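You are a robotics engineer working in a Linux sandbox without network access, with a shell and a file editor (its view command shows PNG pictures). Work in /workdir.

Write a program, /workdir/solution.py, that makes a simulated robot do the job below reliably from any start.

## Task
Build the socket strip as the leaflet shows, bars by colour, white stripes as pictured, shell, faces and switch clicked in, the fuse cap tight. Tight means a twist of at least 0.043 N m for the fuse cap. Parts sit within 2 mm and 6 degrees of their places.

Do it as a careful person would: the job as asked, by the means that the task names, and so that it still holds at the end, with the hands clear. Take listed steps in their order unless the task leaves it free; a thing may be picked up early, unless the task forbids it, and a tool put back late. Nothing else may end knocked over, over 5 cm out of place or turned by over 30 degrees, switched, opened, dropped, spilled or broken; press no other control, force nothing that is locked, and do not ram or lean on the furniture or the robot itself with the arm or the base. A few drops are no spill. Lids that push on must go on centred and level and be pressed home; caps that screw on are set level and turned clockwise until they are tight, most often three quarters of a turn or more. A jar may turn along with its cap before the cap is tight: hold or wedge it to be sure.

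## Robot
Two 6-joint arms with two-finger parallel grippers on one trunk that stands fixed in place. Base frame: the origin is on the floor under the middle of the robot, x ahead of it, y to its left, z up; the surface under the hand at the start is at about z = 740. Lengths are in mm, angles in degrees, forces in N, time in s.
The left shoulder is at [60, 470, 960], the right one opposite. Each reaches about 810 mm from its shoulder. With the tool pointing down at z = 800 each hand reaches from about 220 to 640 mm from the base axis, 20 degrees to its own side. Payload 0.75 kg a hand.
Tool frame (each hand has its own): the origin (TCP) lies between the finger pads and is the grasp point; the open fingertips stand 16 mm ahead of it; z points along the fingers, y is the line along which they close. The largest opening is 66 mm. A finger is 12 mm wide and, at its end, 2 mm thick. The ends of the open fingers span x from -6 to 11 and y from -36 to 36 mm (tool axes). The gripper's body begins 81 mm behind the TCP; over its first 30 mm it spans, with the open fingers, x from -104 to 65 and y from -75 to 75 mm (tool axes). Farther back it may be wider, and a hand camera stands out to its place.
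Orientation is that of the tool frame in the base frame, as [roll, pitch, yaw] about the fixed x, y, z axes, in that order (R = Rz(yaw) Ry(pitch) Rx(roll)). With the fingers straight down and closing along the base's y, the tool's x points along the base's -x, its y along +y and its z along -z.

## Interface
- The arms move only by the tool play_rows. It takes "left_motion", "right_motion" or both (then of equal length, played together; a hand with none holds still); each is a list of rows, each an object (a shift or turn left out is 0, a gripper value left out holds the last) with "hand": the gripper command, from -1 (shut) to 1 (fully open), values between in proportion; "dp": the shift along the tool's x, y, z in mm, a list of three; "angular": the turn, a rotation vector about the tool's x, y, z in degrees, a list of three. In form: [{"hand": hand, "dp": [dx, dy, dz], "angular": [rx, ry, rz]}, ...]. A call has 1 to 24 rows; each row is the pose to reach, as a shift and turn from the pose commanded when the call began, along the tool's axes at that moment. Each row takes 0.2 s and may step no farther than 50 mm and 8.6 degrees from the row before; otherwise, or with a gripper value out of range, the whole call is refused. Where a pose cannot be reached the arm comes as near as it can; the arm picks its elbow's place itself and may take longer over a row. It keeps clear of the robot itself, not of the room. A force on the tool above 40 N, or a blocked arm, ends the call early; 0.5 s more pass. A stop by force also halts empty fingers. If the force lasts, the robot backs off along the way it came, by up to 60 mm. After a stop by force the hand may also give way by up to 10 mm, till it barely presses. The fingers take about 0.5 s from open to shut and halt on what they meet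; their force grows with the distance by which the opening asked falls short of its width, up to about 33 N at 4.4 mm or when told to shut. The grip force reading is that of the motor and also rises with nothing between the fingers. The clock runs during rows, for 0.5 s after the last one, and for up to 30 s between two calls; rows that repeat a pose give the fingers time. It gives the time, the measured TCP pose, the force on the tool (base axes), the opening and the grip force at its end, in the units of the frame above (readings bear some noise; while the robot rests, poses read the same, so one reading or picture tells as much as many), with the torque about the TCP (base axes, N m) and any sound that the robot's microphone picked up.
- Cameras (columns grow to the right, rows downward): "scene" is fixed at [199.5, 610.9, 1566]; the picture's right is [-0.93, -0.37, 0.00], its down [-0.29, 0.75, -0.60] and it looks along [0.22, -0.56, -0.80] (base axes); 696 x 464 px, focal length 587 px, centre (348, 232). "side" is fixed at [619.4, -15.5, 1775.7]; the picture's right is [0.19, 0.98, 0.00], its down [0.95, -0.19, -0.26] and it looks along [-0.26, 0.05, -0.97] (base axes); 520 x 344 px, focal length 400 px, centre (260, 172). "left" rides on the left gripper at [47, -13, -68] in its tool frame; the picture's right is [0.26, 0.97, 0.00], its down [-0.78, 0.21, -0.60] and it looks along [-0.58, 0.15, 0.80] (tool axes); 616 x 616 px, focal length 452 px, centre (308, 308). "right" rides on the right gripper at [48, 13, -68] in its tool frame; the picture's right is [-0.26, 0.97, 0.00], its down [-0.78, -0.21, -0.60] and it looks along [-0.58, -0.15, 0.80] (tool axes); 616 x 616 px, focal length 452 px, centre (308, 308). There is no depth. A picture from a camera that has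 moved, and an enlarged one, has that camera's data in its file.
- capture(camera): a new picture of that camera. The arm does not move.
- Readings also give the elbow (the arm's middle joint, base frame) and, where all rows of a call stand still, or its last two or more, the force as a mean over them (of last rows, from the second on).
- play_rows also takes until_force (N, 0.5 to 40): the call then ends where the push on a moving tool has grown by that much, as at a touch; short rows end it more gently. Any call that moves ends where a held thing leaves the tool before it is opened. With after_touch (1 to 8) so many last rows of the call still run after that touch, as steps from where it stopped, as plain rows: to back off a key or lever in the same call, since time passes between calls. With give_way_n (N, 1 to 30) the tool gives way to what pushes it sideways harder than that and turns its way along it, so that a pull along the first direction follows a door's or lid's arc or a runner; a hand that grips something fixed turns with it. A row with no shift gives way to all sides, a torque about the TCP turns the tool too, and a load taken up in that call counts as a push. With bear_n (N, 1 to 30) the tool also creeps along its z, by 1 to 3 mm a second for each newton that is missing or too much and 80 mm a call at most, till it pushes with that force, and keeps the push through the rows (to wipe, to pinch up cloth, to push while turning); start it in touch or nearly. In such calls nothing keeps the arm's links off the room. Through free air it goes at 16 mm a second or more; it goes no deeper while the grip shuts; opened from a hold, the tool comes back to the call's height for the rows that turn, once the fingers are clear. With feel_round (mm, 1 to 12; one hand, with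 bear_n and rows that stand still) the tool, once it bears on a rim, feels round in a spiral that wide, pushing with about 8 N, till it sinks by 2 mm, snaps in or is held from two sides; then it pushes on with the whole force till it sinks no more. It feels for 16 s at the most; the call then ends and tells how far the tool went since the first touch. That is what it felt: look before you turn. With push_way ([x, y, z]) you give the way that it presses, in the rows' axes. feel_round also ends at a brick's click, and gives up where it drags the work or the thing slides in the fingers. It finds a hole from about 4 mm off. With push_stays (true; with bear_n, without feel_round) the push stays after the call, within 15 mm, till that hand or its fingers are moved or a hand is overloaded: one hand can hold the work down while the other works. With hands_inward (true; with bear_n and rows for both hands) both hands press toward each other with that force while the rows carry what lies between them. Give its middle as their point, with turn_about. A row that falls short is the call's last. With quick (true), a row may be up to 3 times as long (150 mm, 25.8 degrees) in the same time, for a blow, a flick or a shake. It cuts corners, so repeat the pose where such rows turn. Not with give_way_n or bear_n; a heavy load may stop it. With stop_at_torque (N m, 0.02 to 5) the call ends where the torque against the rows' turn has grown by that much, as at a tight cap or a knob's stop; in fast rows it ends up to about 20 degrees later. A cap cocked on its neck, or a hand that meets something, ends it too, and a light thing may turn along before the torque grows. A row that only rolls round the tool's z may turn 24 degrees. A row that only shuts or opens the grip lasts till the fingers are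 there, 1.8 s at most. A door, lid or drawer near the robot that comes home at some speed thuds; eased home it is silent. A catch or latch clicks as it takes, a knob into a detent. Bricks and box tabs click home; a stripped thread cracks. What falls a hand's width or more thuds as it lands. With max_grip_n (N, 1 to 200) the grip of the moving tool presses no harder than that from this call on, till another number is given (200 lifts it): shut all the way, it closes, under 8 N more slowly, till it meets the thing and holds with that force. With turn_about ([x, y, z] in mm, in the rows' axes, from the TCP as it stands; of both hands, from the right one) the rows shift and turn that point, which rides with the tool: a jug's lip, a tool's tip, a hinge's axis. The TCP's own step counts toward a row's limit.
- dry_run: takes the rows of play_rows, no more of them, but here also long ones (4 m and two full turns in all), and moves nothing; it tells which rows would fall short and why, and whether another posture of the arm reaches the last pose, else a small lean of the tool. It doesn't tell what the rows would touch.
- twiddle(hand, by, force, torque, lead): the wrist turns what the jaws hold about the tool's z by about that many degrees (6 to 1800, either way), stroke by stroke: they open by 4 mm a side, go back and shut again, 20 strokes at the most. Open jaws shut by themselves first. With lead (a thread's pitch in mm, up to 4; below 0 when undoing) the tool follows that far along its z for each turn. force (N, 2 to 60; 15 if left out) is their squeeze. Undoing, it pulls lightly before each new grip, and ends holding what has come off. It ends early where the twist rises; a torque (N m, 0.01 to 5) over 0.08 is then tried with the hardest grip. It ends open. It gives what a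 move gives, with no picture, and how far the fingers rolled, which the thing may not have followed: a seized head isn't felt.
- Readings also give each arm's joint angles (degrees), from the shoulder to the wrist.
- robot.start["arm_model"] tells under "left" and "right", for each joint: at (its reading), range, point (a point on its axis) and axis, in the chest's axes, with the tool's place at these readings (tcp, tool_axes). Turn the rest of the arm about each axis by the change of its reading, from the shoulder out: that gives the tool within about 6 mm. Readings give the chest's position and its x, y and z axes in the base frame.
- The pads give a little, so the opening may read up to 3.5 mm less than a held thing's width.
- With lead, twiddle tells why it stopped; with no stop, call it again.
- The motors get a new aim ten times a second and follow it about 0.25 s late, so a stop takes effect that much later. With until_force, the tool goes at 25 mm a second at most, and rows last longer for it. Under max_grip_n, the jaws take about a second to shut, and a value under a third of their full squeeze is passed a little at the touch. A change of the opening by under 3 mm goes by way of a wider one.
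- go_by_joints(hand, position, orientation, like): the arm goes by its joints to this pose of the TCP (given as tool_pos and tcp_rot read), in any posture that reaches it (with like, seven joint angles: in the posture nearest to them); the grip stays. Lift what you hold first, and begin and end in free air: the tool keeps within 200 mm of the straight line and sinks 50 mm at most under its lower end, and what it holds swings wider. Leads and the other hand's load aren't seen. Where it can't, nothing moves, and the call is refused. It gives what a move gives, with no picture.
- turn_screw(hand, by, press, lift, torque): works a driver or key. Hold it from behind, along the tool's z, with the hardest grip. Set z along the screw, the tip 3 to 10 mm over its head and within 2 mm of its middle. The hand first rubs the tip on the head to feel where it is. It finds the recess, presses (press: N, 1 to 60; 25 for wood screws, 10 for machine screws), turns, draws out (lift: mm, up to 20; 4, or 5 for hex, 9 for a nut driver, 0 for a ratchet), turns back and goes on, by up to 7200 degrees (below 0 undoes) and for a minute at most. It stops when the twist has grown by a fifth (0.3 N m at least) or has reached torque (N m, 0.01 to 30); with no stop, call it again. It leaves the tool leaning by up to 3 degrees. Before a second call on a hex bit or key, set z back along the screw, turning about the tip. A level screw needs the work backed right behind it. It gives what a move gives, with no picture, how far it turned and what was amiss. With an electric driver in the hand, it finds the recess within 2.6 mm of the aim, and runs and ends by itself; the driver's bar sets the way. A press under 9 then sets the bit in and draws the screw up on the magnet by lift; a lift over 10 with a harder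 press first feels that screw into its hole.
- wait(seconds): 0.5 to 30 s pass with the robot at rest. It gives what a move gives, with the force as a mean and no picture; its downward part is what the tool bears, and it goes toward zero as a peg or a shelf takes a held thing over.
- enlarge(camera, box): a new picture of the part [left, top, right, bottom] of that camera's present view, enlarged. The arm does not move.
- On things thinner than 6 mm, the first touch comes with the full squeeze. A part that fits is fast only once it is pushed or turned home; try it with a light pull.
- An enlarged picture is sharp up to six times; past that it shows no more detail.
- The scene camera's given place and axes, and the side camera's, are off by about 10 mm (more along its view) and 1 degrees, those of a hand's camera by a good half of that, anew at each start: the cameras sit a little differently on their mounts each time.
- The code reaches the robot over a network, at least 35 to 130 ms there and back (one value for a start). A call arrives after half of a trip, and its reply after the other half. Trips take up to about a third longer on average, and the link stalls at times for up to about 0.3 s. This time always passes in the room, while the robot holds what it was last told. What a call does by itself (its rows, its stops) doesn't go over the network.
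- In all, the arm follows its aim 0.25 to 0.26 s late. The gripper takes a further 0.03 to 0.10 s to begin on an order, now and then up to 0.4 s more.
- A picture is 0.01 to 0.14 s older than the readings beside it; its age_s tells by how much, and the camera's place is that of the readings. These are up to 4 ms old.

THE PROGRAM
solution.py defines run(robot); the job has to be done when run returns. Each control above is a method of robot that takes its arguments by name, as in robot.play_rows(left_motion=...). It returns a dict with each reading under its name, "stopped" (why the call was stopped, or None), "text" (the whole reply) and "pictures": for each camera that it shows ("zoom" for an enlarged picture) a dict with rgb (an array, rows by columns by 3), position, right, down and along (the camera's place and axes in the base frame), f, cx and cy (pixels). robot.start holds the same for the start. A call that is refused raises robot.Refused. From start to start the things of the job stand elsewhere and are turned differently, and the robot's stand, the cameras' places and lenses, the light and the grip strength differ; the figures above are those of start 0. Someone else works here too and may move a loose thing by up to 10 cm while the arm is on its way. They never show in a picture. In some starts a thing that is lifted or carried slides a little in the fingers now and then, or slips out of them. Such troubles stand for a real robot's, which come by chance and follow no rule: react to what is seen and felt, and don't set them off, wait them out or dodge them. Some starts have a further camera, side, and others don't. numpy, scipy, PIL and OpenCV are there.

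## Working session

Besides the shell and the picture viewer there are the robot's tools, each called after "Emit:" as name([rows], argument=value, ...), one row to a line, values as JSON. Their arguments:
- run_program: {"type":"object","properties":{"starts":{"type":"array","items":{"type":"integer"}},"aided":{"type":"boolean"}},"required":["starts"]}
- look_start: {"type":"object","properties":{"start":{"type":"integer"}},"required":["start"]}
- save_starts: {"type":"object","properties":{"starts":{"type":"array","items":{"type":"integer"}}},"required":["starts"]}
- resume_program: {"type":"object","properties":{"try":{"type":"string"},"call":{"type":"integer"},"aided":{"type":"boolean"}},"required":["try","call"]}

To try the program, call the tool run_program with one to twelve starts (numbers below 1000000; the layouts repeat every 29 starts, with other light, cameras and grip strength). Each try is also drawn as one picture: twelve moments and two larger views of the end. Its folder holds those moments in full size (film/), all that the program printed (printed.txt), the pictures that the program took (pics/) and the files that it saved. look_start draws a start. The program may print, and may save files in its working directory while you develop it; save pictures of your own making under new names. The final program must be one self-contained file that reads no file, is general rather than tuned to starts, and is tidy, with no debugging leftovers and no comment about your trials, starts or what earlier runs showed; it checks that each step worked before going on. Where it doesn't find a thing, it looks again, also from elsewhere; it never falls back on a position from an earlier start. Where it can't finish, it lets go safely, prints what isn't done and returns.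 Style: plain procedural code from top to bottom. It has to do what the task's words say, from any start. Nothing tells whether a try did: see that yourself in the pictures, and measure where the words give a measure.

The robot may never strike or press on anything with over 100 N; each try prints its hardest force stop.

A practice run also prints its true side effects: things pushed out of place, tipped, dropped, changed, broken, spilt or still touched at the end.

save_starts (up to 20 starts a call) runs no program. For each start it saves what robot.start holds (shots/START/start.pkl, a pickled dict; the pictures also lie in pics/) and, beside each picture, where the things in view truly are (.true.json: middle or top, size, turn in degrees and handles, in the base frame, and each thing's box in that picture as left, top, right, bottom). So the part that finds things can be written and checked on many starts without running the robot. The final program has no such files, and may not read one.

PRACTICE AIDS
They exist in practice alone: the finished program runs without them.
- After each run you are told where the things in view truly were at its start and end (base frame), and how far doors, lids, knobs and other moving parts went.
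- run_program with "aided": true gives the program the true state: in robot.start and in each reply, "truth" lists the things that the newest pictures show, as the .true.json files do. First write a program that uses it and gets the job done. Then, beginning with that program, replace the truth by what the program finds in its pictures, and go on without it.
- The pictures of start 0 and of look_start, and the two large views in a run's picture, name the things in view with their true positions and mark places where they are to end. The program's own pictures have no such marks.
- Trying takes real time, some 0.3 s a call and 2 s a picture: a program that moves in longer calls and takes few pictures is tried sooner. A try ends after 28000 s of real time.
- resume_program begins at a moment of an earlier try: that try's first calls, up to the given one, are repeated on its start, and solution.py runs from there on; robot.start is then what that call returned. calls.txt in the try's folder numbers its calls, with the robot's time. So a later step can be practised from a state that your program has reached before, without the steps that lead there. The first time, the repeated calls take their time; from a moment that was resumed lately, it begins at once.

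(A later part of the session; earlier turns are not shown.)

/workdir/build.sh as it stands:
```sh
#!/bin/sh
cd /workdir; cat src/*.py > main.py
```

```bash
cd /workdir; ./build.sh; export OPENBLAS_NUM_THREADS=1; python -c "import main"; cat src/60_finding.py
```

```text
# ---------------------------------------------------------------------------- finding the parts

PAINT = {"face": "blue", "shutter": "orange", "switch": "red", "inlet": "black", "holder": "black",
         "cap": "black", "fuse": "white"}
SLEEVES = {"brown bar": "orange", "green bar": "green", "blue bar": "blue"}
LEAST_MERIT = {"blue": 0.45, "orange": 0.3, "red": 0.22, "black": 0.09, "white": 0.09, "green": 0.3}
LOOSE = ("inlet", "holder", "switch", "cap", *("%s %d" % (kind, k) for kind in ("shutter", "face") for k in (1, 2, 3)))
# The middle and half width of each colour's hue, and its least saturation.
HUES = {"blue": (230, 14, 0.25), "orange": (16, 7, 0.3), "red": (0, 9, 0.25), "wood": (34, 9, 0.15),
        "green": (115, 30, 0.25)}
# Places on a part that are lighter (1) or darker (-1) than the rest of it.
SPOTS = {"face": ([(x, 19, 15.6) for x in (-8, 0, 8)], 1),
         "inlet": ([(-8.4, y, z) for y, z in PINS], 1),
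         "cap": ([(x, y, -0.3) for x in (-1, 1) for y in (-1, 1)], -1)}


def paint_of(name):
    return SLEEVES.get(name) or PAINT.get(THING[name]["kind"], "white")


def balance_white(views):
    """Takes each camera's white from the upper shell."""
    top = on_map(THING["upper"]["pose"], "upper", -4)
    for hand in HANDS:
        layers = [plan_view(view, view["rgb"], BOARD_Z + 23) for view in views if view["hand"] == hand]
        pixels = np.concatenate([layer[top & (valid > 0)] for layer, valid in layers])
        ARM[hand]["white"] = np.median(pixels, 0)


def ramp(value, zero, one):
    return np.clip((value - zero) / (one - zero), 0, 1).astype(np.float32)


def colours(view):
    """For each colour of the parts, how well every pixel matches it (0 to 1)."""
    if "colours" not in view:
        smooth = cv2.GaussianBlur(view["rgb"].astype(np.float32), (0, 0), 0.8)
        balanced = smooth / np.float32(ARM[view["hand"]]["white"])
        hue, saturation, value = cv2.split(cv2.cvtColor(balanced, cv2.COLOR_RGB2HSV))
        view["colours"] = {
            name: ramp(abs((hue - middle + 180) % 360 - 180), half + 2, half - 2) * ramp(saturation, least, least + 0.1)
            for name, (middle, half, least) in HUES.items()}
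        small = cv2.resize(value, None, fx=113 / view["f"], fy=113 / view["f"], interpolation=cv2.INTER_AREA)
        usual = cv2.resize(cv2.medianBlur(np.uint8(np.clip(160 * small, 0, 255)), 25), value.shape) / 160
        darker = np.log((usual + 0.03) / (value + 0.03))
        grey = ramp(saturation - 0.02 / (value + 0.01), 0.16, 0.08)
        view["colours"]["black"] = grey * (ramp(value, 0.5, 0.3) + ramp(darker, 0.1, 0.5)) / 2
        view["colours"]["white"] = grey * ramp(darker, -0.1, -0.4)
    return view["colours"]


def directions(count):
    """Unit vectors spread evenly over the sphere."""
    k = np.arange(count)
    return about(2, 137.5 * k) @ about(1, np.degrees(np.arccos((2 * k + 1) / count - 1))) @ Z


def turned_alike(kind, turns, R, degrees):
    """Which of the turns leave the part standing as R does, to within this angle."""
    alike = alike_seats(kind, pose(R=R))[:, :3, :3]
    return (turns.reshape(-1, 9) @ alike.reshape(-1, 9).T).max(1) > 1 + 2 * np.cos(np.radians(degrees))


@lru_cache(None)
def turns_of(kind):
    """Orientations of the part all round, without those that look alike."""
    tilts = np.array([swing(down, -Z) for down in np.r_[-np.eye(3)[::-1], np.eye(3), directions(180)]])
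    turns = (about(2, np.arange(0, 360, 12)) @ tilts[:, None]).reshape(-1, 3, 3)
    keep = np.ones(len(turns), bool)
    for k, R in enumerate(turns):
        if keep[k]:
            keep[k + 1:] &= ~turned_alike(kind, turns[k + 1:], R, 10)
    return turns[keep]


@lru_cache(None)
def aspects_of(kind):
    """For eyes all round the part, a sample of the edges in sight and the length of them all."""
    model, eyes, samples = MODEL[kind], directions(400), []
    for eye in eyes:
        P, D, W = visible_edges(model, model["mid"] + 190 * eye)
        some = np.searchsorted(np.cumsum(W), (spread(96, 1)[:, 0] + 1) / 2 * W.sum())
        samples.append((P[some] - model["mid"], D[some], W.sum() * model["spacing"]))
    return eyes, *map(np.array, zip(*samples))


def coloured_edge_maps(view, colour, point, cell, margin):
    """Edge maps round the point with pixels of this size. Edges near the colour count most."""
    zoom = apply(inv(view["camera"]), point)[2] / view["f"] / cell
    small = [cv2.resize(layer, None, fx=zoom, fy=zoom, interpolation=cv2.INTER_AREA)
             for layer in (pyramid(view, 0), colours(view)[colour], np.float32(view["free"]))]
    weight = small[2] * (0.3 + 0.7 * cv2.dilate(small[1], np.ones((3, 3))))
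    return edge_maps(dict(levels=small[:1], free=weight), 0, margin), zoom


def search(views, kind, colour, point, count=24):
    """Poses near the point, resting a little below it, in which the part's edges match the views best."""
    model, turns = MODEL[kind], turns_of(kind)
    eyes, points, ways, lengths = aspects_of(kind)
    cell = norm(model["high"] - model["low"]) / 36
    lift = -(turns[:, 2] @ (hull_of(kind) - model["mid"]).T).min(1)
    middles = point + (lift[:, None] - 10.5) * Z
    shifts = np.mgrid[-10:11, -10:11, -3:4].reshape(3, -1).T * [cell, cell, 2.3]
    total = np.zeros((len(turns), len(shifts)), np.float32)
    for view in views:
        maps, zoom = coloured_edge_maps(view, colour, point, cell, 14)
        column, row = np.round((project(view, point + shifts) - project(view, point)) * zoom + 14).clip(0, 28).astype(int).T
        back = inv(view["camera"]) @ pose(middles, turns)
        aspect = (inv(back)[:, :3, 3] @ eyes.T).argmax(1)
        Q = apply(back, points[aspect])
        bins = direction_bins(edge_normals(Q, ways[aspect] @ back[:, :3, :3].transpose(0, 2, 1))[0])
        pixels = (Q[..., :2] / Q[..., 2:] * view["f"] + view["centre"] + 0.5) * zoom
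        u, v = np.moveaxis(pixels.astype(int).clip(0, maps.shape[1] - 1), 2, 0)
        for k in range(len(turns)):
            total[k] += (maps[bins[k], v[k], u[k]].mean(0)[row, column] - 0.07) * lengths[aspect[k]]
    score, guesses = total.max(1), []
    for _ in range(count):
        k = score.argmax()
        guesses.append(pose(middles[k] + shifts[total[k].argmax()] - turns[k] @ model["mid"], turns[k]))
        score[turned_alike(kind, turns, turns[k], 18)] = -np.inf
    return guesses


def corners_of(shape):
    form, _, low, high = shape
    ring = about(2, np.arange(45, 405, 90 if form == "box" else 22.5))[:, :, 0] * (2**0.5 if form == "box" else 1)
    return (low + high) / 2 + np.r_[ring + Z, ring - Z] * (high - low) / 2


def silhouette(view, kind, T):
    """The pixels that the coloured blocks of the part cover."""
    drawn = np.zeros(view["free"].shape, np.uint8)
    for shape in MODEL[kind]["shapes"][{"switch": 1, "bar": 4}.get(kind, 0):]:
        if shape[1]:
            pixels = project(view, apply(T, corners_of(shape))).clip(-999, 9999).astype(np.int32)
            cv2.fillConvexPoly(drawn, cv2.convexHull(pixels), 1)
    return drawn


def colour_match(view, kind, colour, T):
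    """How much more of the part's colour there is within its outline than just outside."""
    drawn, layer = silhouette(view, kind, T), colours(view)[colour]
    size = int(view["f"] * 5 / apply(inv(view["camera"]), T[:3, 3])[2]) | 1
    around = cv2.dilate(drawn, np.ones((size, size), np.uint8)) - drawn
    within, outside = (cv2.mean(layer, mask * view["free"])[0] for mask in (drawn, around))
    return (within - outside) * (0.1 if colour in ("black", "white") else 0.5)


def spot_match(view, kind, T):
    """How well the part's light or dark spots show (-1 to 1)."""
    if kind not in SPOTS:
        return 0
    spots, sign = np.array(SPOTS[kind][0], float), SPOTS[kind][1]
    pixels = project(view, apply(T, spots))
    seen = in_sight(view, pixels) & ~screened(MODEL[kind], spots, apply(inv(T), view["camera"][:3, 3]))
    if not seen.any():
        return 0
    light, (u, v) = pyramid(view, 0).min(2), np.round(pixels[seen]).astype(int).T
    usual = np.median(light[silhouette(view, kind, T) > 0])
    return np.tanh(2 * sign * (light[v, u] - usual)).sum() / len(spots)


def lying_flat(kind, T):
    """The nearest pose with a side of the part level, and the angle to it."""
    k = abs(T[2, :3]).argmax()
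    turn = turn_of(swing(T[:3, k] * np.sign(T[2, k]), Z))
    return nudged(T, np.r_[0, 0, 0, turn], apply(T, MODEL[kind]["mid"])), norm(turn)


def fit_resting(views, kind, T, stages):
    """Fits a loose part; one that is nearly level is taken to be level."""
    level, angle = lying_flat(kind, T)
    if angle < 7:
        return fit(views, MODEL[kind], level, belief(3, [0.05, 0.05, 10]), stages)[:2]
    return fit(views, MODEL[kind], T, belief(3, 10), stages)[:2]


def merit(views, kind, colour, T, level):
    """How well a fitted pose explains the views. Parts rest on something, mostly upright."""
    model, values = MODEL[kind], []
    for view in views:
        U, score, _ = fit([view], model, T, belief(0.7, 0.5), WIDE[3:])
        length = edges_in_view(view, model, U)[3].sum() * model["spacing"]
        values.append((score - 0.2) * length / (6 * norm(model["high"] - model["low"]))
                      + colour_match(view, kind, colour, U) + 0.12 * spot_match(view, kind, U))
    lowest = apply(T, hull_of(kind))[:, 2].min()
    return (np.mean(values) + 0.01 * T[2, 2] + 0.02 * (lying_flat(kind, T)[1] < 1)
            - 0.03 * abs(lowest - np.clip(lowest, level - 18, level - 3)))


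def variants(kind, T):
    """Poses that are easily taken for this one."""
    mid = MODEL[kind]["mid"]
    turns = {"holder": about(2, np.arange(15, 90, 15)), "inlet": about(0, [90, 180, 270]),
             "face": about(2, [90, 180, 270]), "cap": about(0, [180])}.get(kind, [])
    return [T @ pose(mid - R @ mid, R) for R in turns]


def recognise(views, kind, colour, point):
    """The merit and the pose of this kind of part, taken for what lies at the point."""
    fits = [fit_resting(views, kind, T, WIDE[:4]) for T in search(views, kind, colour, point)]
    poses = [T for T, _ in sorted(fits, key=lambda pair: -pair[1])[:8]]
    for _ in range(2):
        poses = [fit_resting(views, kind, T, WIDE[2:5])[0] for T in poses]
        value, T = max(((merit(views, kind, colour, T, point[2]), T) for T in poses), key=lambda pair: pair[0])
        poses = [T, lying_flat(kind, T)[0], *variants(kind, T)]
    return value, T


def supports():
    return {name: thing for name, thing in THING.items()
            if name in ("rack", "block", "upper", "lower") and thing["pose"] is not None}


def vacant(colour, near):
    """The map's cells where no known thing could be taken for a part of this colour.

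    Only round the place where a part was lost may it lie on top of something.
    """
    free = np.ones(MAP_XY.shape[:2], bool)
    for name, thing in THING.items():
        alike = colour in ("black", "white", PAINT.get(thing["kind"])) or thing["kind"] == "bar"
        if alike and thing["pose"] is not None:
            corners = apply(thing["pose"], hull_of(thing["kind"]))[:, :2]
            cells = np.round((corners - MAP_XY[0, 0]) / MAP_CELL).astype(np.int32)[:, ::-1]
            under = cv2.fillConvexPoly(np.zeros(free.shape, np.uint8), cv2.convexHull(cells.copy()), 1) > 0
            if near is not None and name in supports():
                under &= norm(MAP_XY - near[:2], axis=2) > 100
            free &= ~under
    return free


def blobs(views, colour, near):
    """Places where a patch of this colour and of a part's size lies, with its clearness."""
    level = np.full(MAP_XY.shape[:2], BOARD_Z + 5)
    for thing in supports().values():
        level[on_map(thing["pose"], thing["kind"])] = BOARD_Z + 5 + MODEL[thing["kind"]]["high"][2]
    layer, seen = fused(views, [colours(view)[colour] for view in views], level)
    layer = np.float32(layer * ndimage.binary_erosion(vacant(colour, near), iterations=2, border_value=1))
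    size = {"blue": 18, "black": 8}.get(colour, 7) / MAP_CELL
    middle = cv2.GaussianBlur(layer, (0, 0), size / 2)
    around = [ndimage.shift(middle, 3 * size * about(2, a)[:2, 0], order=0) for a in range(0, 360, 15)]
    score = (middle - np.minimum(around[:12], around[12:]).max(0)) * seen
    beyond = abs((MAP_XY - STATE["board"][:2, 3]) @ STATE["board"][:2, :2]) - MODEL["board"]["high"][:2]
    score *= ramp(beyond.max(2), 250, 50)
    found = []
    while score.max() > 0.08 and len(found) < 16:
        cell = np.unravel_index(score.argmax(), score.shape)
        found.append((score[cell], np.r_[MAP_XY[cell], level[cell]]))
        score[norm(MAP_XY - MAP_XY[cell], axis=2) < 2.2 * size * MAP_CELL] = 0
    return found


def examine(point, names):
    """Looks closely at the point, and gives the pose to that one of these parts that lies there."""
    kinds = sorted({THING[name]["kind"] for name in names})
    colour = paint_of(names[0])
    least, views = LEAST_MERIT[colour], []
    for count in (3, 2):
        for _ in range(count):
            views.append(look_at(point, max(map(radius_of, names)) + 18, unlike=views[-3:]))
        value, T, kind = max(((*recognise(views, kind, colour, point), kind) for kind in kinds), key=lambda found: found[0])
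        middle = apply(T, MODEL[kind]["mid"])
        point = np.r_[middle[:2], point[2]]
        say("examine", kind, round(value, 2), middle, "tilt", angle_between(T[:3, 2], Z).round(), yaw_of(T).round())
        if not least / 2 < value < least + 0.06:
            break
    taken = [name for name, thing in THING.items() if thing["kind"] == kind != "bar" and thing["pose"] is not None
             and norm(middle_of(name) - middle) < radius_of(name) / 2]
    if value < least or taken:
        return
    if kind == "inlet":
        views.append(look_at(point, 35, toward=unit(0.9 * Z - T[:3, 0])))
        T = recognise(views, kind, colour, point)[1]
    if kind == "fuse" and (2 * Z - X) @ T[:3, 2] < 0:
        T = T @ pose(32 * Z, about(0, 180))
    name = next(name for name in names if THING[name]["kind"] == kind)
    lowest = apply(T, hull_of(kind))[:, 2].min()
    for level in (TABLE_Z, BOARD_Z):
        if abs(lowest - level) < 1.8:
            T = moved(T, (level - lowest) * Z)
    THING[name]["pose"] = T
    note(name, views[-1], T, value, np.eye(6))


def missing(names):
    return [name for name in names if THING[name]["pose"] is None]


def find_parts(views, names, near=None):
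    """Examines the patches of the parts' colours, the clearest first, until all are found."""
    for colour in sorted(set(map(paint_of, names)), reverse=True):
        alike = [name for name in names if paint_of(name) == colour]
        found = blobs(views, colour, near)
        if near is not None:
            found.sort(key=lambda blob: -blob[0] / (1 + (norm(blob[1] - near) / 150) ** 2))
        for _, point in found:
            if missing(alike) and vacant(colour, near)[tuple(np.int32((point[:2] - MAP_XY[0, 0]) / MAP_CELL))]:
                with suppress(OutOfReach):
                    examine(point, missing(alike))


def whiteness(views, point):
    """How much of something light and grey, as the fuse is, the views show round the point."""
    layer = fused(views, [colours(view)["white"] for view in views], point[2])[0]
    return layer[norm(MAP_XY - point[:2], axis=2) < 8].sum()


def find_stands(views):
    """Finds the wooden rack and block on the board, and the bars and the fuse that stand in them."""
    wood = fused(views, [colours(view)["wood"] for view in views], BOARD_Z + 10)[0] > 0.5
    wood = ndimage.binary_fill_holes(wood & on_map(STATE["board"], "board", -8))
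    labels, count = ndimage.label(ndimage.binary_opening(wood, iterations=4))
    boxes = [cv2.minAreaRect(np.float32(MAP_XY[labels == k + 1])) for k in range(count)]
    for kind in ("rack", "block"):
        model = MODEL[kind]
        misfits = [norm(sorted(size)[::-1] - (model["high"] - model["low"])[:2]) for _, size, _ in boxes]
        if min(misfits, default=99) > 40:
            raise Trouble("the %s is not to be seen" % kind)
        middle, (length, width), yaw = boxes[np.argmin(misfits)]
        guesses = [flat(*middle, BOARD_Z, yaw + 90 * (width > length) + turn) @ flat(-model["mid"][0], 0, 0)
                   for turn in (0, 180)]
        view = look_at(np.r_[middle, BOARD_Z + 10], 100, distance=240)
        guess = max(guesses, key=lambda T: whiteness(views, apply(T, 30 * Z)))
        THING[kind]["pose"] = fit([view], model, guess, belief([5, 5, 0.3], [0.1, 0.1, 3]))[0]
        note(kind, view, THING[kind]["pose"], 0, np.eye(6))
        if kind == "rack":
            find_bars(view)
    find_fuse()


def find_fuse():
    """Looks whether the fuse stands in the block."""
    T, views = moved(THING["block"]["pose"], 2 * Z), []
    for way in (1, -1):
        views.append(look_at(apply(T, 20 * Z), 45, Z + way * T[:3, 1], unlike=views))
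    T, score, _ = fit(views, MODEL["fuse"], T, belief([3, 3, 0.5], 0.5), screens=[("block", THING["block"]["pose"])])
    u, v = np.array([project(view, apply(T, 32 * Z)) for view in views]).astype(int).clip(0, len(views[0]["free"]) - 1).T
    white = np.mean([colours(view)["white"][row, column] for view, row, column in zip(views, v, u)])
    note("fuse", views[0], T, score, np.eye(6))
    say("fuse in block", round(score, 2), round(white, 2))
    if score + 0.2 * white > 0.26:
        THING["fuse"]["pose"] = T


def find_bars(view):
    """Tells by their sleeves' colours which bar stands in which slot of the rack."""
    slots = THING["rack"]["pose"] @ flat(0, np.array([-35, 0, 35]), 2)
    sleeves = np.mgrid[-36:37:8, -2:3, 13:14].reshape(3, -1).T
    u, v = np.moveaxis(project(view, apply(slots, sleeves)).astype(int).clip(0, len(view["free"]) - 1), 2, 0)
    for name in missing(SLEEVES):
        share = colours(view)[SLEEVES[name]][v, u].mean(1)
        say(name, np.round(share * 100))
        if share.max() > 0.55:
            THING[name]["pose"] = slots[share.argmax()]


def find_flat(name):
    """Finds a big flat thing that may no longer be where it was: on the board, or leaning on something."""
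    thing, views = THING[name], []
    model, known = MODEL[thing["kind"]], thing["pose"]
    last = on_board(known)
    others = [middle_of(other) for other in ("lower", "upper") if other != name and other in THING]
    level = last @ flat(*np.mgrid[-70:71:70, -70:71:70, 0:1, -48:49:6].reshape(4, -1))
    leans = [pose(22 * Z)] + [pose(12 * Z, rotation(way * np.array(turn)))
                              for way in (-1, 1) for turn in ((25, 0, 0), (0, 6, 0), (0, 12, 0))]
    free = [hand for hand in HANDS if not ARM[hand]["held"]]
    for hands in (free, HANDS, HANDS, HANDS):
        with suppress(OutOfReach):
            views.append(look_at(last[:3, 3], 400, hands=hands, unlike=views, distance=360))
            slid = [T for T in slide(views[-1], model, level, 2, 14) if all(norm(T[:3, 3] - p) > 40 for p in others)]
            tries = [(views[-1:], T, belief([30, 30, 0.3], [0.2, 0.2, 6]), on_board(T)) for T in [last] + slid[:10]]
            if len(views) > 1:
                guesses = [last @ flat(0, 0, 0, yaw) @ lean for yaw in range(-30, 31, 6) for lean in leans]
                tries += [(views, T, belief(30, 15), T) for T in slide(views[-1], model, guesses, 2, 14)[:15]]
            found = []
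            for some, guess, prior, expected in tries:
                set_pose(name, guess)
                found.append(fit(some, model, guess, prior, WIDE, screens_for(name), expected))
            T, score, _ = max(found, key=lambda result: result[1])
            set_pose(name, known)
            note(name, views[-1], T, score, np.eye(6))
            if score > 0.45:
                return set_pose(name, on_board(T) if lies_on_board(T) else T)
    raise Trouble("the %s is not to be seen" % name)


def find_again(name):
    """Finds a thing that has shifted or fallen: in its stand, round its last place, or anywhere."""
    if name in ("lower", "upper"):
        return find_flat(name)
    near = middle_of(name) * [1, 1, 0] + (BOARD_Z + 5) * Z
    THING[name]["pose"], views = None, []
    if name in SLEEVES:
        find_flat("rack")
        find_bars(look_at(middle_of("rack"), 100, distance=240))
    if name == "fuse":
        find_flat("block")
        find_fuse()
    if missing([name]):
        for _ in range(3):
            views.append(look_at(near, 400, unlike=views, distance=330))
        find_parts(views, [name], near)
    if missing([name]):
        find_parts(survey_views("left") + survey_views("right"), [name], near)
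    if missing([name]):
        raise Trouble("the %s is not to be seen" % name)


def survey():
    """Calibrates the arms and finds everything, with a second and third round from other places."""
    for name in ("lower", "upper", "rack", "block", "fuse", *SLEEVES, *LOOSE):
        THING[name] = dict(kind=next(word for word in name.split() if word in MODEL), pose=None)
    for shift in ((0, 0), (-30, 40), (20, -50)):
        views = survey_views("left", shift) + survey_views("right", shift)
        if missing(["lower"]):
            places = calibrate_by(views)
            if places is None:
                continue
            STATE["board"] = places["board"]
            THING["lower"]["pose"], THING["upper"]["pose"] = places["lower"], places["upper"]
            balance_white(views)
        with suppress(Trouble):
            if missing(["rack", "block", "fuse", *SLEEVES]):
                find_stands(views)
            find_parts(views, missing([*LOOSE, *SLEEVES, "fuse"]))
        if not missing(THING):
            return
    raise Trouble("not found: " + ", ".join(missing(THING)))
```

Emit:
run_program(starts=[72,81])

```text
start 72: the program ran to its end; ended at 977 s after 471 calls; force stops 0; side effects: none; picture: runs/038_start72/film.png
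truly, at the start (base frame, mm): lower shell middle [509.0, -30.0, 762.0], turned -90.0 degrees; brown contact bar middle [359.0, 187.0, 764.0], turned -90.0 degrees; green contact bar middle [394.0, 187.0, 764.0], turned -90.0 degrees; blue contact bar middle [429.0, 187.0, 764.0], turned -90.0 degrees; power inlet middle [323.0, -46.0, 763.0], turned 139.0 degrees; fuse holder middle [483.0, 218.0, 773.0], turned -59.0 degrees; safety shutter middle [336.0, 45.0, 757.0], turned -150.0 degrees; safety shutter middle [453.0, -252.0, 757.0], turned 83.0 degrees; safety shutter middle [292.0, -99.0, 746.0], turned -112.0 degrees; upper shell middle [414.0, -30.0, 762.0], turned -90.0 degrees; switch button middle [370.0, -383.0, 752.0], turned 43.0 degrees; fuse cap middle [357.0, -315.0, 758.0], turned 90.0 degrees; socket face middle [603.0, -154.0, 758.0], turned -156.0 degrees; socket face middle [580.0, -342.0, 758.0], turned -13.0 degrees; socket face middle [631.0, -240.0, 758.0], turned -58.0 degrees; card tray left inner wall middle [449.0, -418.0, 741.0], turned to 0.0 degrees (shut 90.0, open 0.0)
truly, at the end (base frame, mm): lower shell middle [527.0, 124.0, 762.0], turned -105.0 degrees; brown contact bar middle [502.0, 84.0, 765.0], turned 75.0 degrees; green contact bar middle [515.0, 80.0, 765.0], turned -105.0 degrees; blue contact bar middle [456.0, 19.0, 754.0], turned 92.0 degrees; power inlet middle [323.0, -46.0, 763.0], turned 139.0 degrees; fuse holder middle [483.0, 218.0, 773.0], turned -59.0 degrees; safety shutter middle [336.0, 45.0, 757.0], turned -150.0 degrees; safety shutter middle [453.0, -252.0, 757.0], turned 83.0 degrees; safety shutter middle [292.0, -99.0, 746.0], turned -112.0 degrees; upper shell middle [414.0, -30.0, 762.0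], turned -90.0 degrees; switch button middle [370.0, -383.0, 752.0], turned 43.0 degrees; fuse cap middle [357.0, -315.0, 758.0], turned 90.0 degrees; socket face middle [603.0, -154.0, 758.0], turned -157.0 degrees; socket face middle [580.0, -342.0, 758.0], turned -13.0 degrees; socket face middle [631.0, -240.0, 758.0], turned -58.0 degrees; card tray left front ear middle [350.0, -500.0, 741.0], turned to 0.0 degrees (shut 90.0, open 0.0)
truly, parts that move: card tray left inner wall turns from 90 (shut) to 0 (open) degrees: 0 at the start, 0 to 0 on the way, 0 at the end; card tray left front ear turns from 90 (shut) to 0 (open) degrees: 0 at the start, 0 to 0 on the way, 0 at the end
Not done: blue bar, inlet, holder, upper

start 81: the program ran to its end; ended at 2038 s after 1022 calls; force stops 1, the hardest at 44 N; side effects: none; picture: runs/038_start81/film.png
truly, at the start (base frame, mm): lower shell middle [509.0, 70.0, 762.0], turned -90.0 degrees; brown contact bar middle [359.0, 287.0, 764.0], turned -90.0 degrees; green contact bar middle [394.0, 287.0, 764.0], turned -90.0 degrees; blue contact bar middle [429.0, 287.0, 764.0], turned -90.0 degrees; power inlet middle [627.0, 154.0, 763.0], turned -42.0 degrees; fuse holder middle [298.0, 312.0, 762.0], turned 53.0 degrees; ceramic fuse middle [357.0, -100.0, 769.0], turned -90.0 degrees; safety shutter middle [627.0, -98.0, 757.0], turned 140.0 degrees; safety shutter middle [354.0, 60.0, 757.0], turned 135.0 degrees; safety shutter middle [361.0, -203.0, 757.0], turned 143.0 degrees; upper shell middle [414.0, 70.0, 762.0], turned -90.0 degrees; switch button middle [299.0, -272.0, 752.0], turned 151.0 degrees; fuse cap middle [300.0, -225.0, 747.0], turned -100.0 degrees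; socket face middle [496.0, -100.0, 758.0], turned -2.0 degrees; socket face middle [505.0, -187.0, 758.0], turned -4.0 degrees; socket face middle [584.0, -152.0, 758.0], turned -90.0 degrees
truly, at the end (base frame, mm): lower shell middle [426.0, -103.0, 762.0], turned -90.0 degrees; brown contact bar middle [412.0, -148.0, 765.0], turned -90.0 degrees; green contact bar middle [426.0, -148.0, 765.0], turned -90.0 degrees; blue contact bar middle [440.0, -148.0, 765.0], turned -90.0 degrees; power inlet middle [425.0, 16.0, 766.0], turned -89.0 degrees; fuse holder middle [425.0, -21.0, 776.0], turned -90.0 degrees; ceramic fuse middle [357.0, -100.0, 769.0], turned -90.0 degrees; safety shutter middle [425.0, -98.0, 788.0], turned -90.0 degrees; safety shutter middle [426.0, -199.0, 788.0], turned 90.0 degrees; safety shutter middle [426.0, -148.0, 788.0], turned -90.0 degrees; upper shell middle [426.0, -103.0, 780.0], turned -90.0 degrees; switch button middle [299.0, -272.0, 752.0], turned 151.0 degrees; fuse cap middle [300.0, -225.0, 747.0], turned -100.0 degrees; socket face middle [496.0, -100.0, 758.0], turned -2.0 degrees; socket face middle [506.0, -138.0, 768.0], turned -110.0 degrees; socket face middle [426.0, -98.0, 793.0], turned -90.0 degrees
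Not done: face 2, face 3, fuse, switch,
```

```bash
cd /workdir; cat runs/038_start72/printed.txt; echo; cat runs/038_start81/printed.txt; cat lg.sh; grep -n -v "peck\|      on\|^n[0-9]" runs/038_start72/log.txt | tail -70 | cut -c1-170
```

```text
Not done: blue bar, inlet, holder, upper

Not done: face 2, face 3, fuse, switch, 
#!/bin/sh
# short digest of logs
for d in "$@"; do echo "== $d"; grep -E "Trying again|Stopped|^carry|Not done|is built|Error|calibrated|\* " runs/$d/log.txt | grep -v -E "heard: snap$|meet the robot|gripper" | cut -c1-${W:-150} | uniq | head -${N:-30}; done
68:dump brown bar t 401.0
69:green bar direct left 2.2 t 401.0
70:  [30] sight_part green bar 0.44 [-0.2 -1.1  0.2] [-0.  -0.4 -0.2] sd [0.1 0.1 0.4]
71:   at grasp [ 0.5 -0.1 -0.5] 20
72:   closed 3.8 4.8 [-0.4  0.5  0.2]
73:  [31] pick green bar 0.43 [-0.3  0.1  0.2] [-0.2  0.3  0.1] sd [1. 1. 1.]
74:DROP green bar [428.7  21.6 819.9]
75:Trying again: the green bar slipped from the fingers
76:  [32] find_again rack 0.77 [-0.1 -0.2  0.1] [0. 0. 0.] sd [1. 1. 1.]
77:green bar [0. 0. 0.]
78:examine bar 0.56 [428.4  22.  785.8] tilt 0.0 -107.0
79:  [33] find_parts green bar 0.56 [0. 0. 0.] [ 0. -0. -0.] sd [1. 1. 1.]
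80:green bar direct left 3.5 t 453.8
81:  [34] sight_part green bar 0.42 [ 0.5 -1.1  0. ] [ 0.1 -0.2 -0.1] sd [0.1 0.1 0.4]
82:   at grasp [-0.8 -2.3  1.7] 20
83:   closed 4.1 4.8 [-1.6  0.2 -1.2]
84:  [35] pick green bar 0.45 [-1.9  1.   0.2] [-0.4  0.2 -0.2] sd [1. 1. 1.]
85:   in hand 0.45 0.47 change 0.2 [0.1 0.1 0. ] [ 0.1 -0.1 -0. ]
86:  [36] look_in_hand green bar 0.47 [-0.2 -0.3  0.2] [ 0.  -0.2  0.1] sd [1. 1. 1.]
87:  [37] sees_strip lower 0.68 [-0.2  0.3 -0. ] [0. 0. 0.] sd [0.2 0.1 0.5]
89:  [38] sees_strip lower 0.67 [ 0.4 -0.8 -0.2] [ 0.  -0.   0.2] sd [0.1 0.2 0.2]
90:  [39] sees_strip lower 0.66 [ 0.6 -0.7  0.1] [-0.  -0.  -0.1] sd [0.2 0.3 0.3]
91:  [40] looks_seated green bar 0.83 [ 0.3 -0.7 -0. ] [0.3 1.1 0. ] sd [1. 1. 1.]
92:  [41] looks_seated green bar 0.83 [ 0.3 -0.7 -0. ] [0.3 1.1 0. ] sd [1. 1. 1.]
93:   gap [83. 81. 51. 49. 75. 54. 81. 81.] 0.1
94:dump green bar t 506.1
95:blue bar direct left 3.8 t 506.1
96:  [42] sight_part blue bar 0.42 [ 0.1 -1.2  0.4] [ 0.2 -0.1  0. ] sd [0.1 0.1 0.4]
97:   at grasp [-0.5  0.5  0.5] 20
98:   closed 4.1 4.8 [ 0.2 -0.1 -1. ]
99:  [43] pick blue bar 0.39 [-0.1 -0.1  0.2] [0.4 0.2 0. ] sd [1. 1. 1.]
100:DROP blue bar [442.5  15.8 823.3]
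101:Trying again: the blue bar slipped from the fingers
102:  [44] find_again rack 0.69 [-0.1 -0.1  0.2] [ 0.  0. -0.] sd [1. 1. 1.]
103:blue bar [0. 0. 0.]
104:examine bar 0.34 [458.    9.1 754.5] tilt 90.0 92.0
105:examine bar 0.38 [458.3   9.2 754.3] tilt 90.0 91.0
106:examine bar 0.48 [458.    9.3 754.4] tilt 90.0 91.0
107:examine bar 0.48 [457.9   9.7 753.7] tilt 90.0 91.0
108:  [45] find_parts blue bar 0.48 [0. 0. 0.] [0. 0. 0.] sd [1. 1. 1.]
109:blue bar direct left inf t 592.3
110:handover left inf
111:strip plan 0.24362733960151672
112:Trying again: no grip takes the blue bar to its seat
113:  [46] find_again rack 0.73 [0.3 0.3 0.2] [ 0.  -0.   0.1] sd [1. 1. 1.]
114:blue bar [0. 0. 0.]
115:examine bar 0.19 [454.8   8.8 761.9] tilt 137.0 95.0
116:examine bar 0.3 [457.9  10.1 753.7] tilt 90.0 92.0
117:examine bar 0.36 [457.8   9.8 754.1] tilt 90.0 -88.0
118:examine bar 0.07 [782.8  94.  782.3] tilt 99.0 131.0
119:examine bar 0.34 [458.5  10.3 755.1] tilt 139.0 -92.0
120:examine bar 0.36 [458.7  10.1 754.8] tilt 139.0 -91.0
121:examine bar 0.39 [457.8   9.9 753.4] tilt 90.0 91.0
122:examine bar 0.42 [457.8   9.8 753.7] tilt 90.0 92.0
123:examine bar -0.0 [ 773.2 -110.3  782.5] tilt 99.0 -24.0
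124:examine bar 0.06 [ 774.9 -103.   780.4] tilt 79.0 -33.0
125:examine bar 0.08 [761.4 108.8 782.5] tilt 83.0 109.0
126:examine bar 0.01 [ 784.9 -153.4  762.7] tilt 169.0 173.0
127:examine bar -0.03 [ 627.3 -494.5  799.5] tilt 79.0 -161.0
128:examine bar 0.07 [819.6 -83.3 766.8] tilt 77.0 -137.0
129:examine bar 0.04 [750.2 -71.7 751.9] tilt 120.0 -95.0
130:examine bar 0.1 [774.4 113.6 779.8] tilt 63.0 -104.0
131:examine bar -0.02 [ 641.3 -277.1  789.8] tilt 109.0 65.0
132:examine bar 0.02 [ 631.3 -191.5  762.4] tilt 0.0 -73.0
133:examine bar 0.03 [ 541.5 -370.5  763.2] tilt 148.0 177.0
134:examine bar 0.01 [ 638.9 -501.9  788.4] tilt 92.0 90.0
135:examine bar -0.02 [765.8 -81.8 781.5] tilt 116.0 -144.0
136:Trying again: the blue bar is not to be seen
137:Stopped: the blue bar is not to be seen
138:Not done: blue bar, inlet, holder, upper, shutter 1, shutter 2, shutter 3, face 1, face 2, face 3, fuse, switch, cap
```

View /workdir/runs/038_start72/film.png

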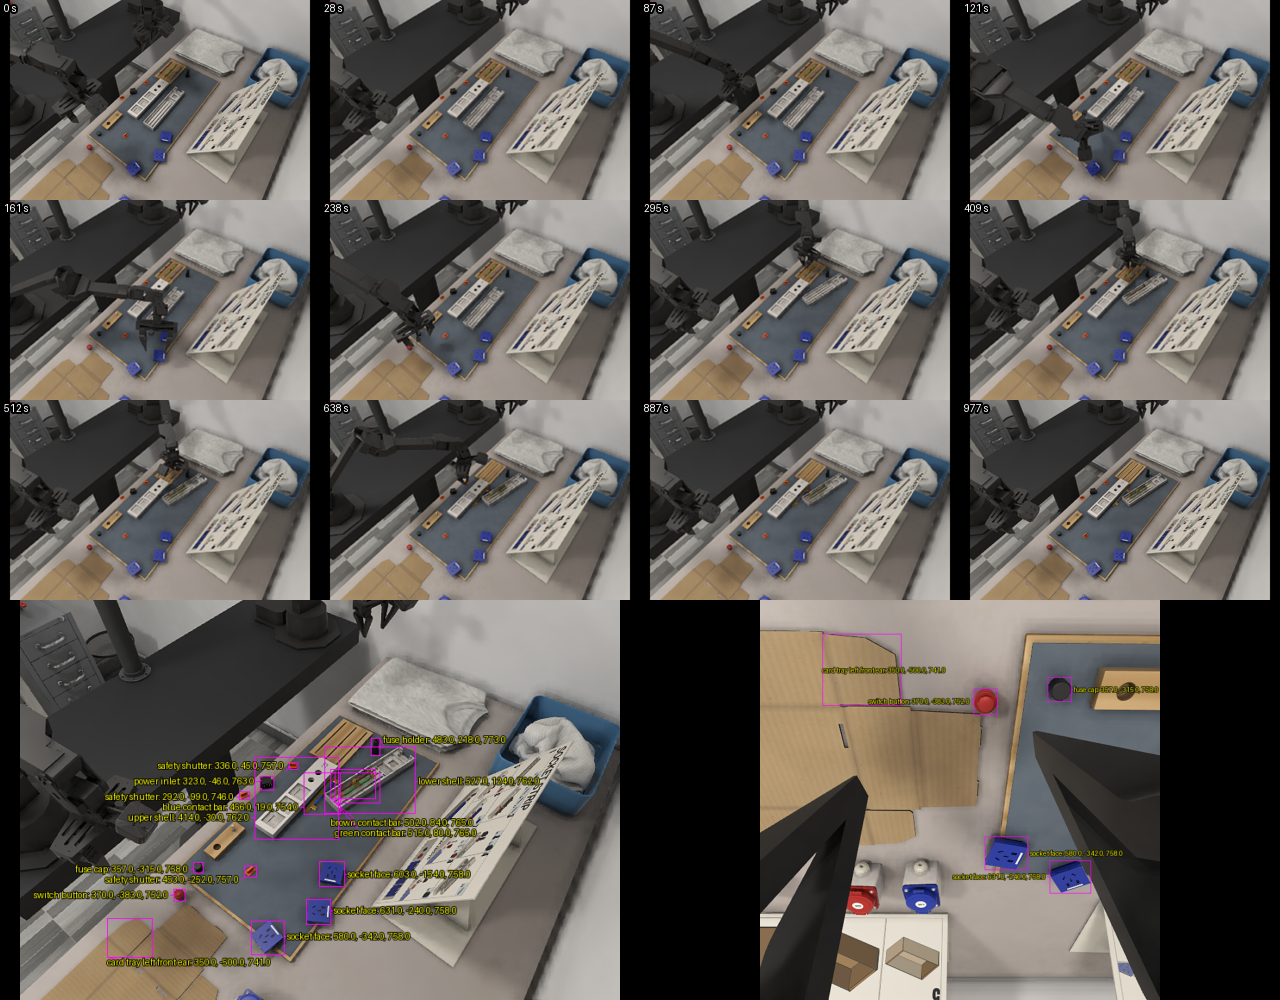

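```bash
cd /workdir; for d in runs/03[1-8]*; do echo $d $(ls -l --time-style=+%H:%M -tr $d | awk 'NR==2{a=$6} END{print a, $6}'); done; grep -n -v "peck\|      on\|^  \[" runs/038_start81/log.txt | sed -n '30,400p' | cut -c1-150 | grep -v "^.*at grasp\|closed\|in hand" | head -150
```

```text
runs/031_start2 00:00 00:45
runs/031_start3 00:00 00:39
runs/031_start43 00:00 00:59
runs/031_start52 00:00 00:45
runs/032_start11 00:00 01:17
runs/032_start15 00:00 01:18
runs/032_start3 00:00 01:32
runs/032_start52 00:00 01:27
runs/033_start30 00:00 02:09
runs/033_start35 00:00 02:08
runs/033_start36 00:00 02:08
runs/033_start41 00:00 02:08
runs/033_start42 00:00 02:09
runs/033_start48 00:00 02:08
runs/034_start30 00:00 02:18
runs/034_start35 00:00 03:04
runs/034_start36 00:00 02:28
runs/034_start48 00:00 02:43
runs/035_start0 00:00 03:08
runs/036_start64 00:00 03:53
runs/036_start65 00:00 03:51
runs/037_start72 00:00 04:06
runs/037_start81 00:00 04:16
runs/038_start72 00:00 04:39
runs/038_start81 00:00 05:02
56:   gap [70. 69. 44. 47. 41. 57. 69. 69.] 0.7
57:dump brown bar t 373.1
58:green bar direct left 1.5 t 373.1
71:   gap [85. 82. 50. 31. 40. 59. 83. 83.] 0.2
72:dump green bar t 415.2
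73:blue bar direct left 1.5 t 415.2
86:   gap [86. 85. 60. 50. 47. 59. 85. 84.] 0.3
87:dump blue bar t 458.6
88:inlet direct left 15.0 t 458.6
89:carry inlet left 3.4 [350.   0. 751.] -165.0 tilt 0.0
98:inlet direct left 0.0 t 512.6
100:Trying again: the inlet is not where it was
101:examine inlet 0.31 [356.4  -0.4 763.3] tilt 0.0 -167.0
103:inlet direct left 0.2 t 557.4
108:DROP inlet [525.7 339.2 835.2]
109:Trying again: the inlet slipped from the fingers
114:   gap [24. 18. 18. 18. 20. 19. 14. 16.] -0.4
115:examine inlet 0.12 [523.6 330.7 778. ] tilt 65.0 -105.0
116:examine inlet 0.33 [524.8 329.1 777.4] tilt 67.0 -90.0
118:inlet direct left inf t 634.4
119:carry inlet left 10.6 [350. 110. 751.] 90.0 tilt 0.0
123:examine inlet 0.33 [347.8 108.9 763. ] tilt 0.0 92.0
125:inlet direct left 0.7 t 717.8
145:   gap [55. 46. 34. 28. 42. 51. 17. 25.] 0.3
146:dump inlet t 777.7
147:holder direct left 0.0 t 777.7
152:DROP holder [574.1 301.  834.9]
153:Trying again: the holder slipped from the fingers
154:examine holder 0.2 [573.7 301.3 773.8] tilt 0.0 2.0
156:holder direct left 0.0 t 821.5
174:   gap [50. 47. 30. 28. 31. 30. 26. 19.] 0.1
175:dump holder t 873.3
180:   gap [71. 69. 44. 40. 33. 47. 69. 69.] 0.7
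185:   gap [84. 82. 51. 52. 41. 53. 82. 82.] 0.1
190:   gap [86. 84. 60. 51. 39. 55. 84. 84.] 0.2
195:   gap [55. 47. 32. 26. 41. 51. 17. 16.] 0.0
196:upper direct left 0.0 t 905.4
201:DROP upper [609.4 271.8 852.4]
202:      * heard: thud
203:Trying again: the upper slipped from the fingers
205:upper direct left 0.1 t 929.2
217:      * heard: snap
218:   press 8 [522.3 243.  796.5] [ 2.2 -0.4  8. ]
219:dump upper t 980.4
220:strip plan -9.713278601174906
221:carry lower left -9.7 [ 420. -110.  751.] -90.0 tilt 0.0
229:shutter 1 direct right 5.4 t 1012.3
233:Trying again: the fingers did not close on the shutter 1
234:examine shutter 0.66 [ 624.8 -104.8  758. ] tilt 0.0 140.0
236:shutter 1 direct right 5.5 t 1069.0
237:carry shutter 1 right 3.4 [350.   0. 751.] 165.0 tilt 0.0
244:shutter 1 direct right 0.0 t 1119.3
249:DROP shutter 1 [ 378.6 -130.2  836.7]
250:Trying again: the shutter 1 slipped from the fingers
251:examine shutter 0.42 [ 381.1 -130.2  761.5] tilt 44.0 89.0
253:shutter 1 direct left inf t 1165.5
254:carry shutter 1 right 14.2 [348.5 -48.5 753.7] 45.0 tilt 19.0
256:      * stopped in row 6 (right hand): the force on the tool passed its limit at 44 N (the readings are from after the stop); the commanded pose i
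257:Trying again: the right arm was stopped on its way down
258:examine shutter 0.53 [ 380.9 -129.9  762.2] tilt 52.0 89.0
260:shutter 1 direct left inf t 1212.7
261:carry shutter 1 right 16.7 [353.6 -53.7 757.5] -135.0 tilt 52.0
265:examine shutter 0.66 [354.5 -52.8 757.1] tilt 0.0 -135.0
267:shutter 1 direct right 0.0 t 1272.4
280:   gap [86. 79. 70. 68. 77. 77. 79. 77.] 0.5
281:dump shutter 1 t 1310.1
282:shutter 2 direct right 0.0 t 1310.1
295:   gap [81. 76. 58. 44. 77. 76. 64. 73.] 0.7
296:dump shutter 2 t 1358.6
297:shutter 3 direct right 1.5 t 1358.6
313:   gap [86. 83. 56. 40. 71. 86. 75. 78.] 0.6
314:dump shutter 3 t 1402.4
315:face 1 direct right 1.5 t 1402.4
325:      * heard: snap
326:   press 8 [ 418.6 -102.8  807.4] [0.8 0.7 9.8]
327:dump face 1 t 1450.7
328:face 2 direct right 0.2 t 1450.7
333:DROP face 2 [ 466.7 -128.1  850.8]
334:Trying again: the face 2 slipped from the fingers
335:examine face 0.38 [ 503.  -143.3  768.9] tilt 159.0 69.0
336:examine face 0.43 [ 503.2 -143.3  768.6] tilt 159.0 -111.0
337:examine face 0.1 [ 499.6 -143.6  771. ] tilt 155.0 71.0
338:examine face 0.12 [ 516.2 -143.1  770.8] tilt 100.0 82.0
339:examine face -0.07 [447.4 -84.1 772.2] tilt 90.0 89.0
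340:examine face 0.02 [ 474.  -121.9  772.4] tilt 123.0 -46.0
341:examine face 0.19 [408.8 -97.6 780.6] tilt 82.0 -139.0
342:examine face 0.1 [ 651.6 -376.5  773.5] tilt 90.0 -2.0
343:examine face 0.14 [ 504.7 -103.8  776.8] tilt 136.0 93.0
344:examine face 0.2 [782.3  16.7 764.6] tilt 147.0 -83.0
345:examine face -0.1 [ 722.  -423.4  776.7] tilt 90.0 143.0
346:examine face -0.12 [ 646.1 -412.9  767.6] tilt 23.0 -83.0
347:examine face 0.19 [793.4 -13.7 772.2] tilt 117.0 5.0
348:examine face 0.16 [790.3 -34.5 776.7] tilt 120.0 -90.0
349:examine face 0.17 [789.  199.3 778. ] tilt 134.0 77.0
350:examine face 0.26 [ 504.3 -143.3  765.9] tilt 162.0 -19.0
351:examine face 0.44 [ 503.  -143.5  768.5] tilt 159.0 69.0
352:examine face 0.01 [ 495.8 -140.9  772.3] tilt 33.0 162.0
353:examine face -0.0 [ 513.6 -143.1  762.8] tilt 103.0 82.0
354:examine face 0.06 [ 476.6 -113.5  770.4] tilt 90.0 -161.0
355:examine face 0.16 [ 407.2 -101.8  777. ] tilt 90.0 87.0
356:examine face 0.13 [ 648.6 -368.1  782.1] tilt 63.0 -160.0
357:examine face 0.3 [788.    1.8 774.5] tilt 90.0 95.0
358:examine face 0.27 [796.6 -12.8 773.1] tilt 43.0 -114.0
359:examine face 0.29 [787.2 -29.9 775.9] tilt 90.0 95.0
360:examine face 0.24 [788.4 -27.8 775.3] tilt 90.0 96.0
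361:examine face -0.1 [ 669.1 -430.1  744.8] tilt 0.0 -3.0
362:examine face 0.16 [776.6 190.6 778.2] tilt 36.0 98.0
363:examine face 0.15 [ 638.6 -380.4  776.8] tilt 106.0 179.0
364:examine face -0.07 [ 683.6 -365.6  762.3] tilt 32.0 7.0
365:examine face 0.14 [ 637.3 -359.6  774.4] tilt 54.0 105.0
366:examine face -0.01 [ 729.4 -421.5  760.7] tilt 52.0 93.0
367:examine face 0.26 [770.9 184.5 777.8] tilt 141.0 11.0
368:examine face 0.24 [778.  173.7 770.8] tilt 39.0 57.0
369:Trying again: the face 2 is not to be seen
370:Stopped: the face 2 is not to be seen
371:Not done: face 2, face 3, fuse, switch, cap
```

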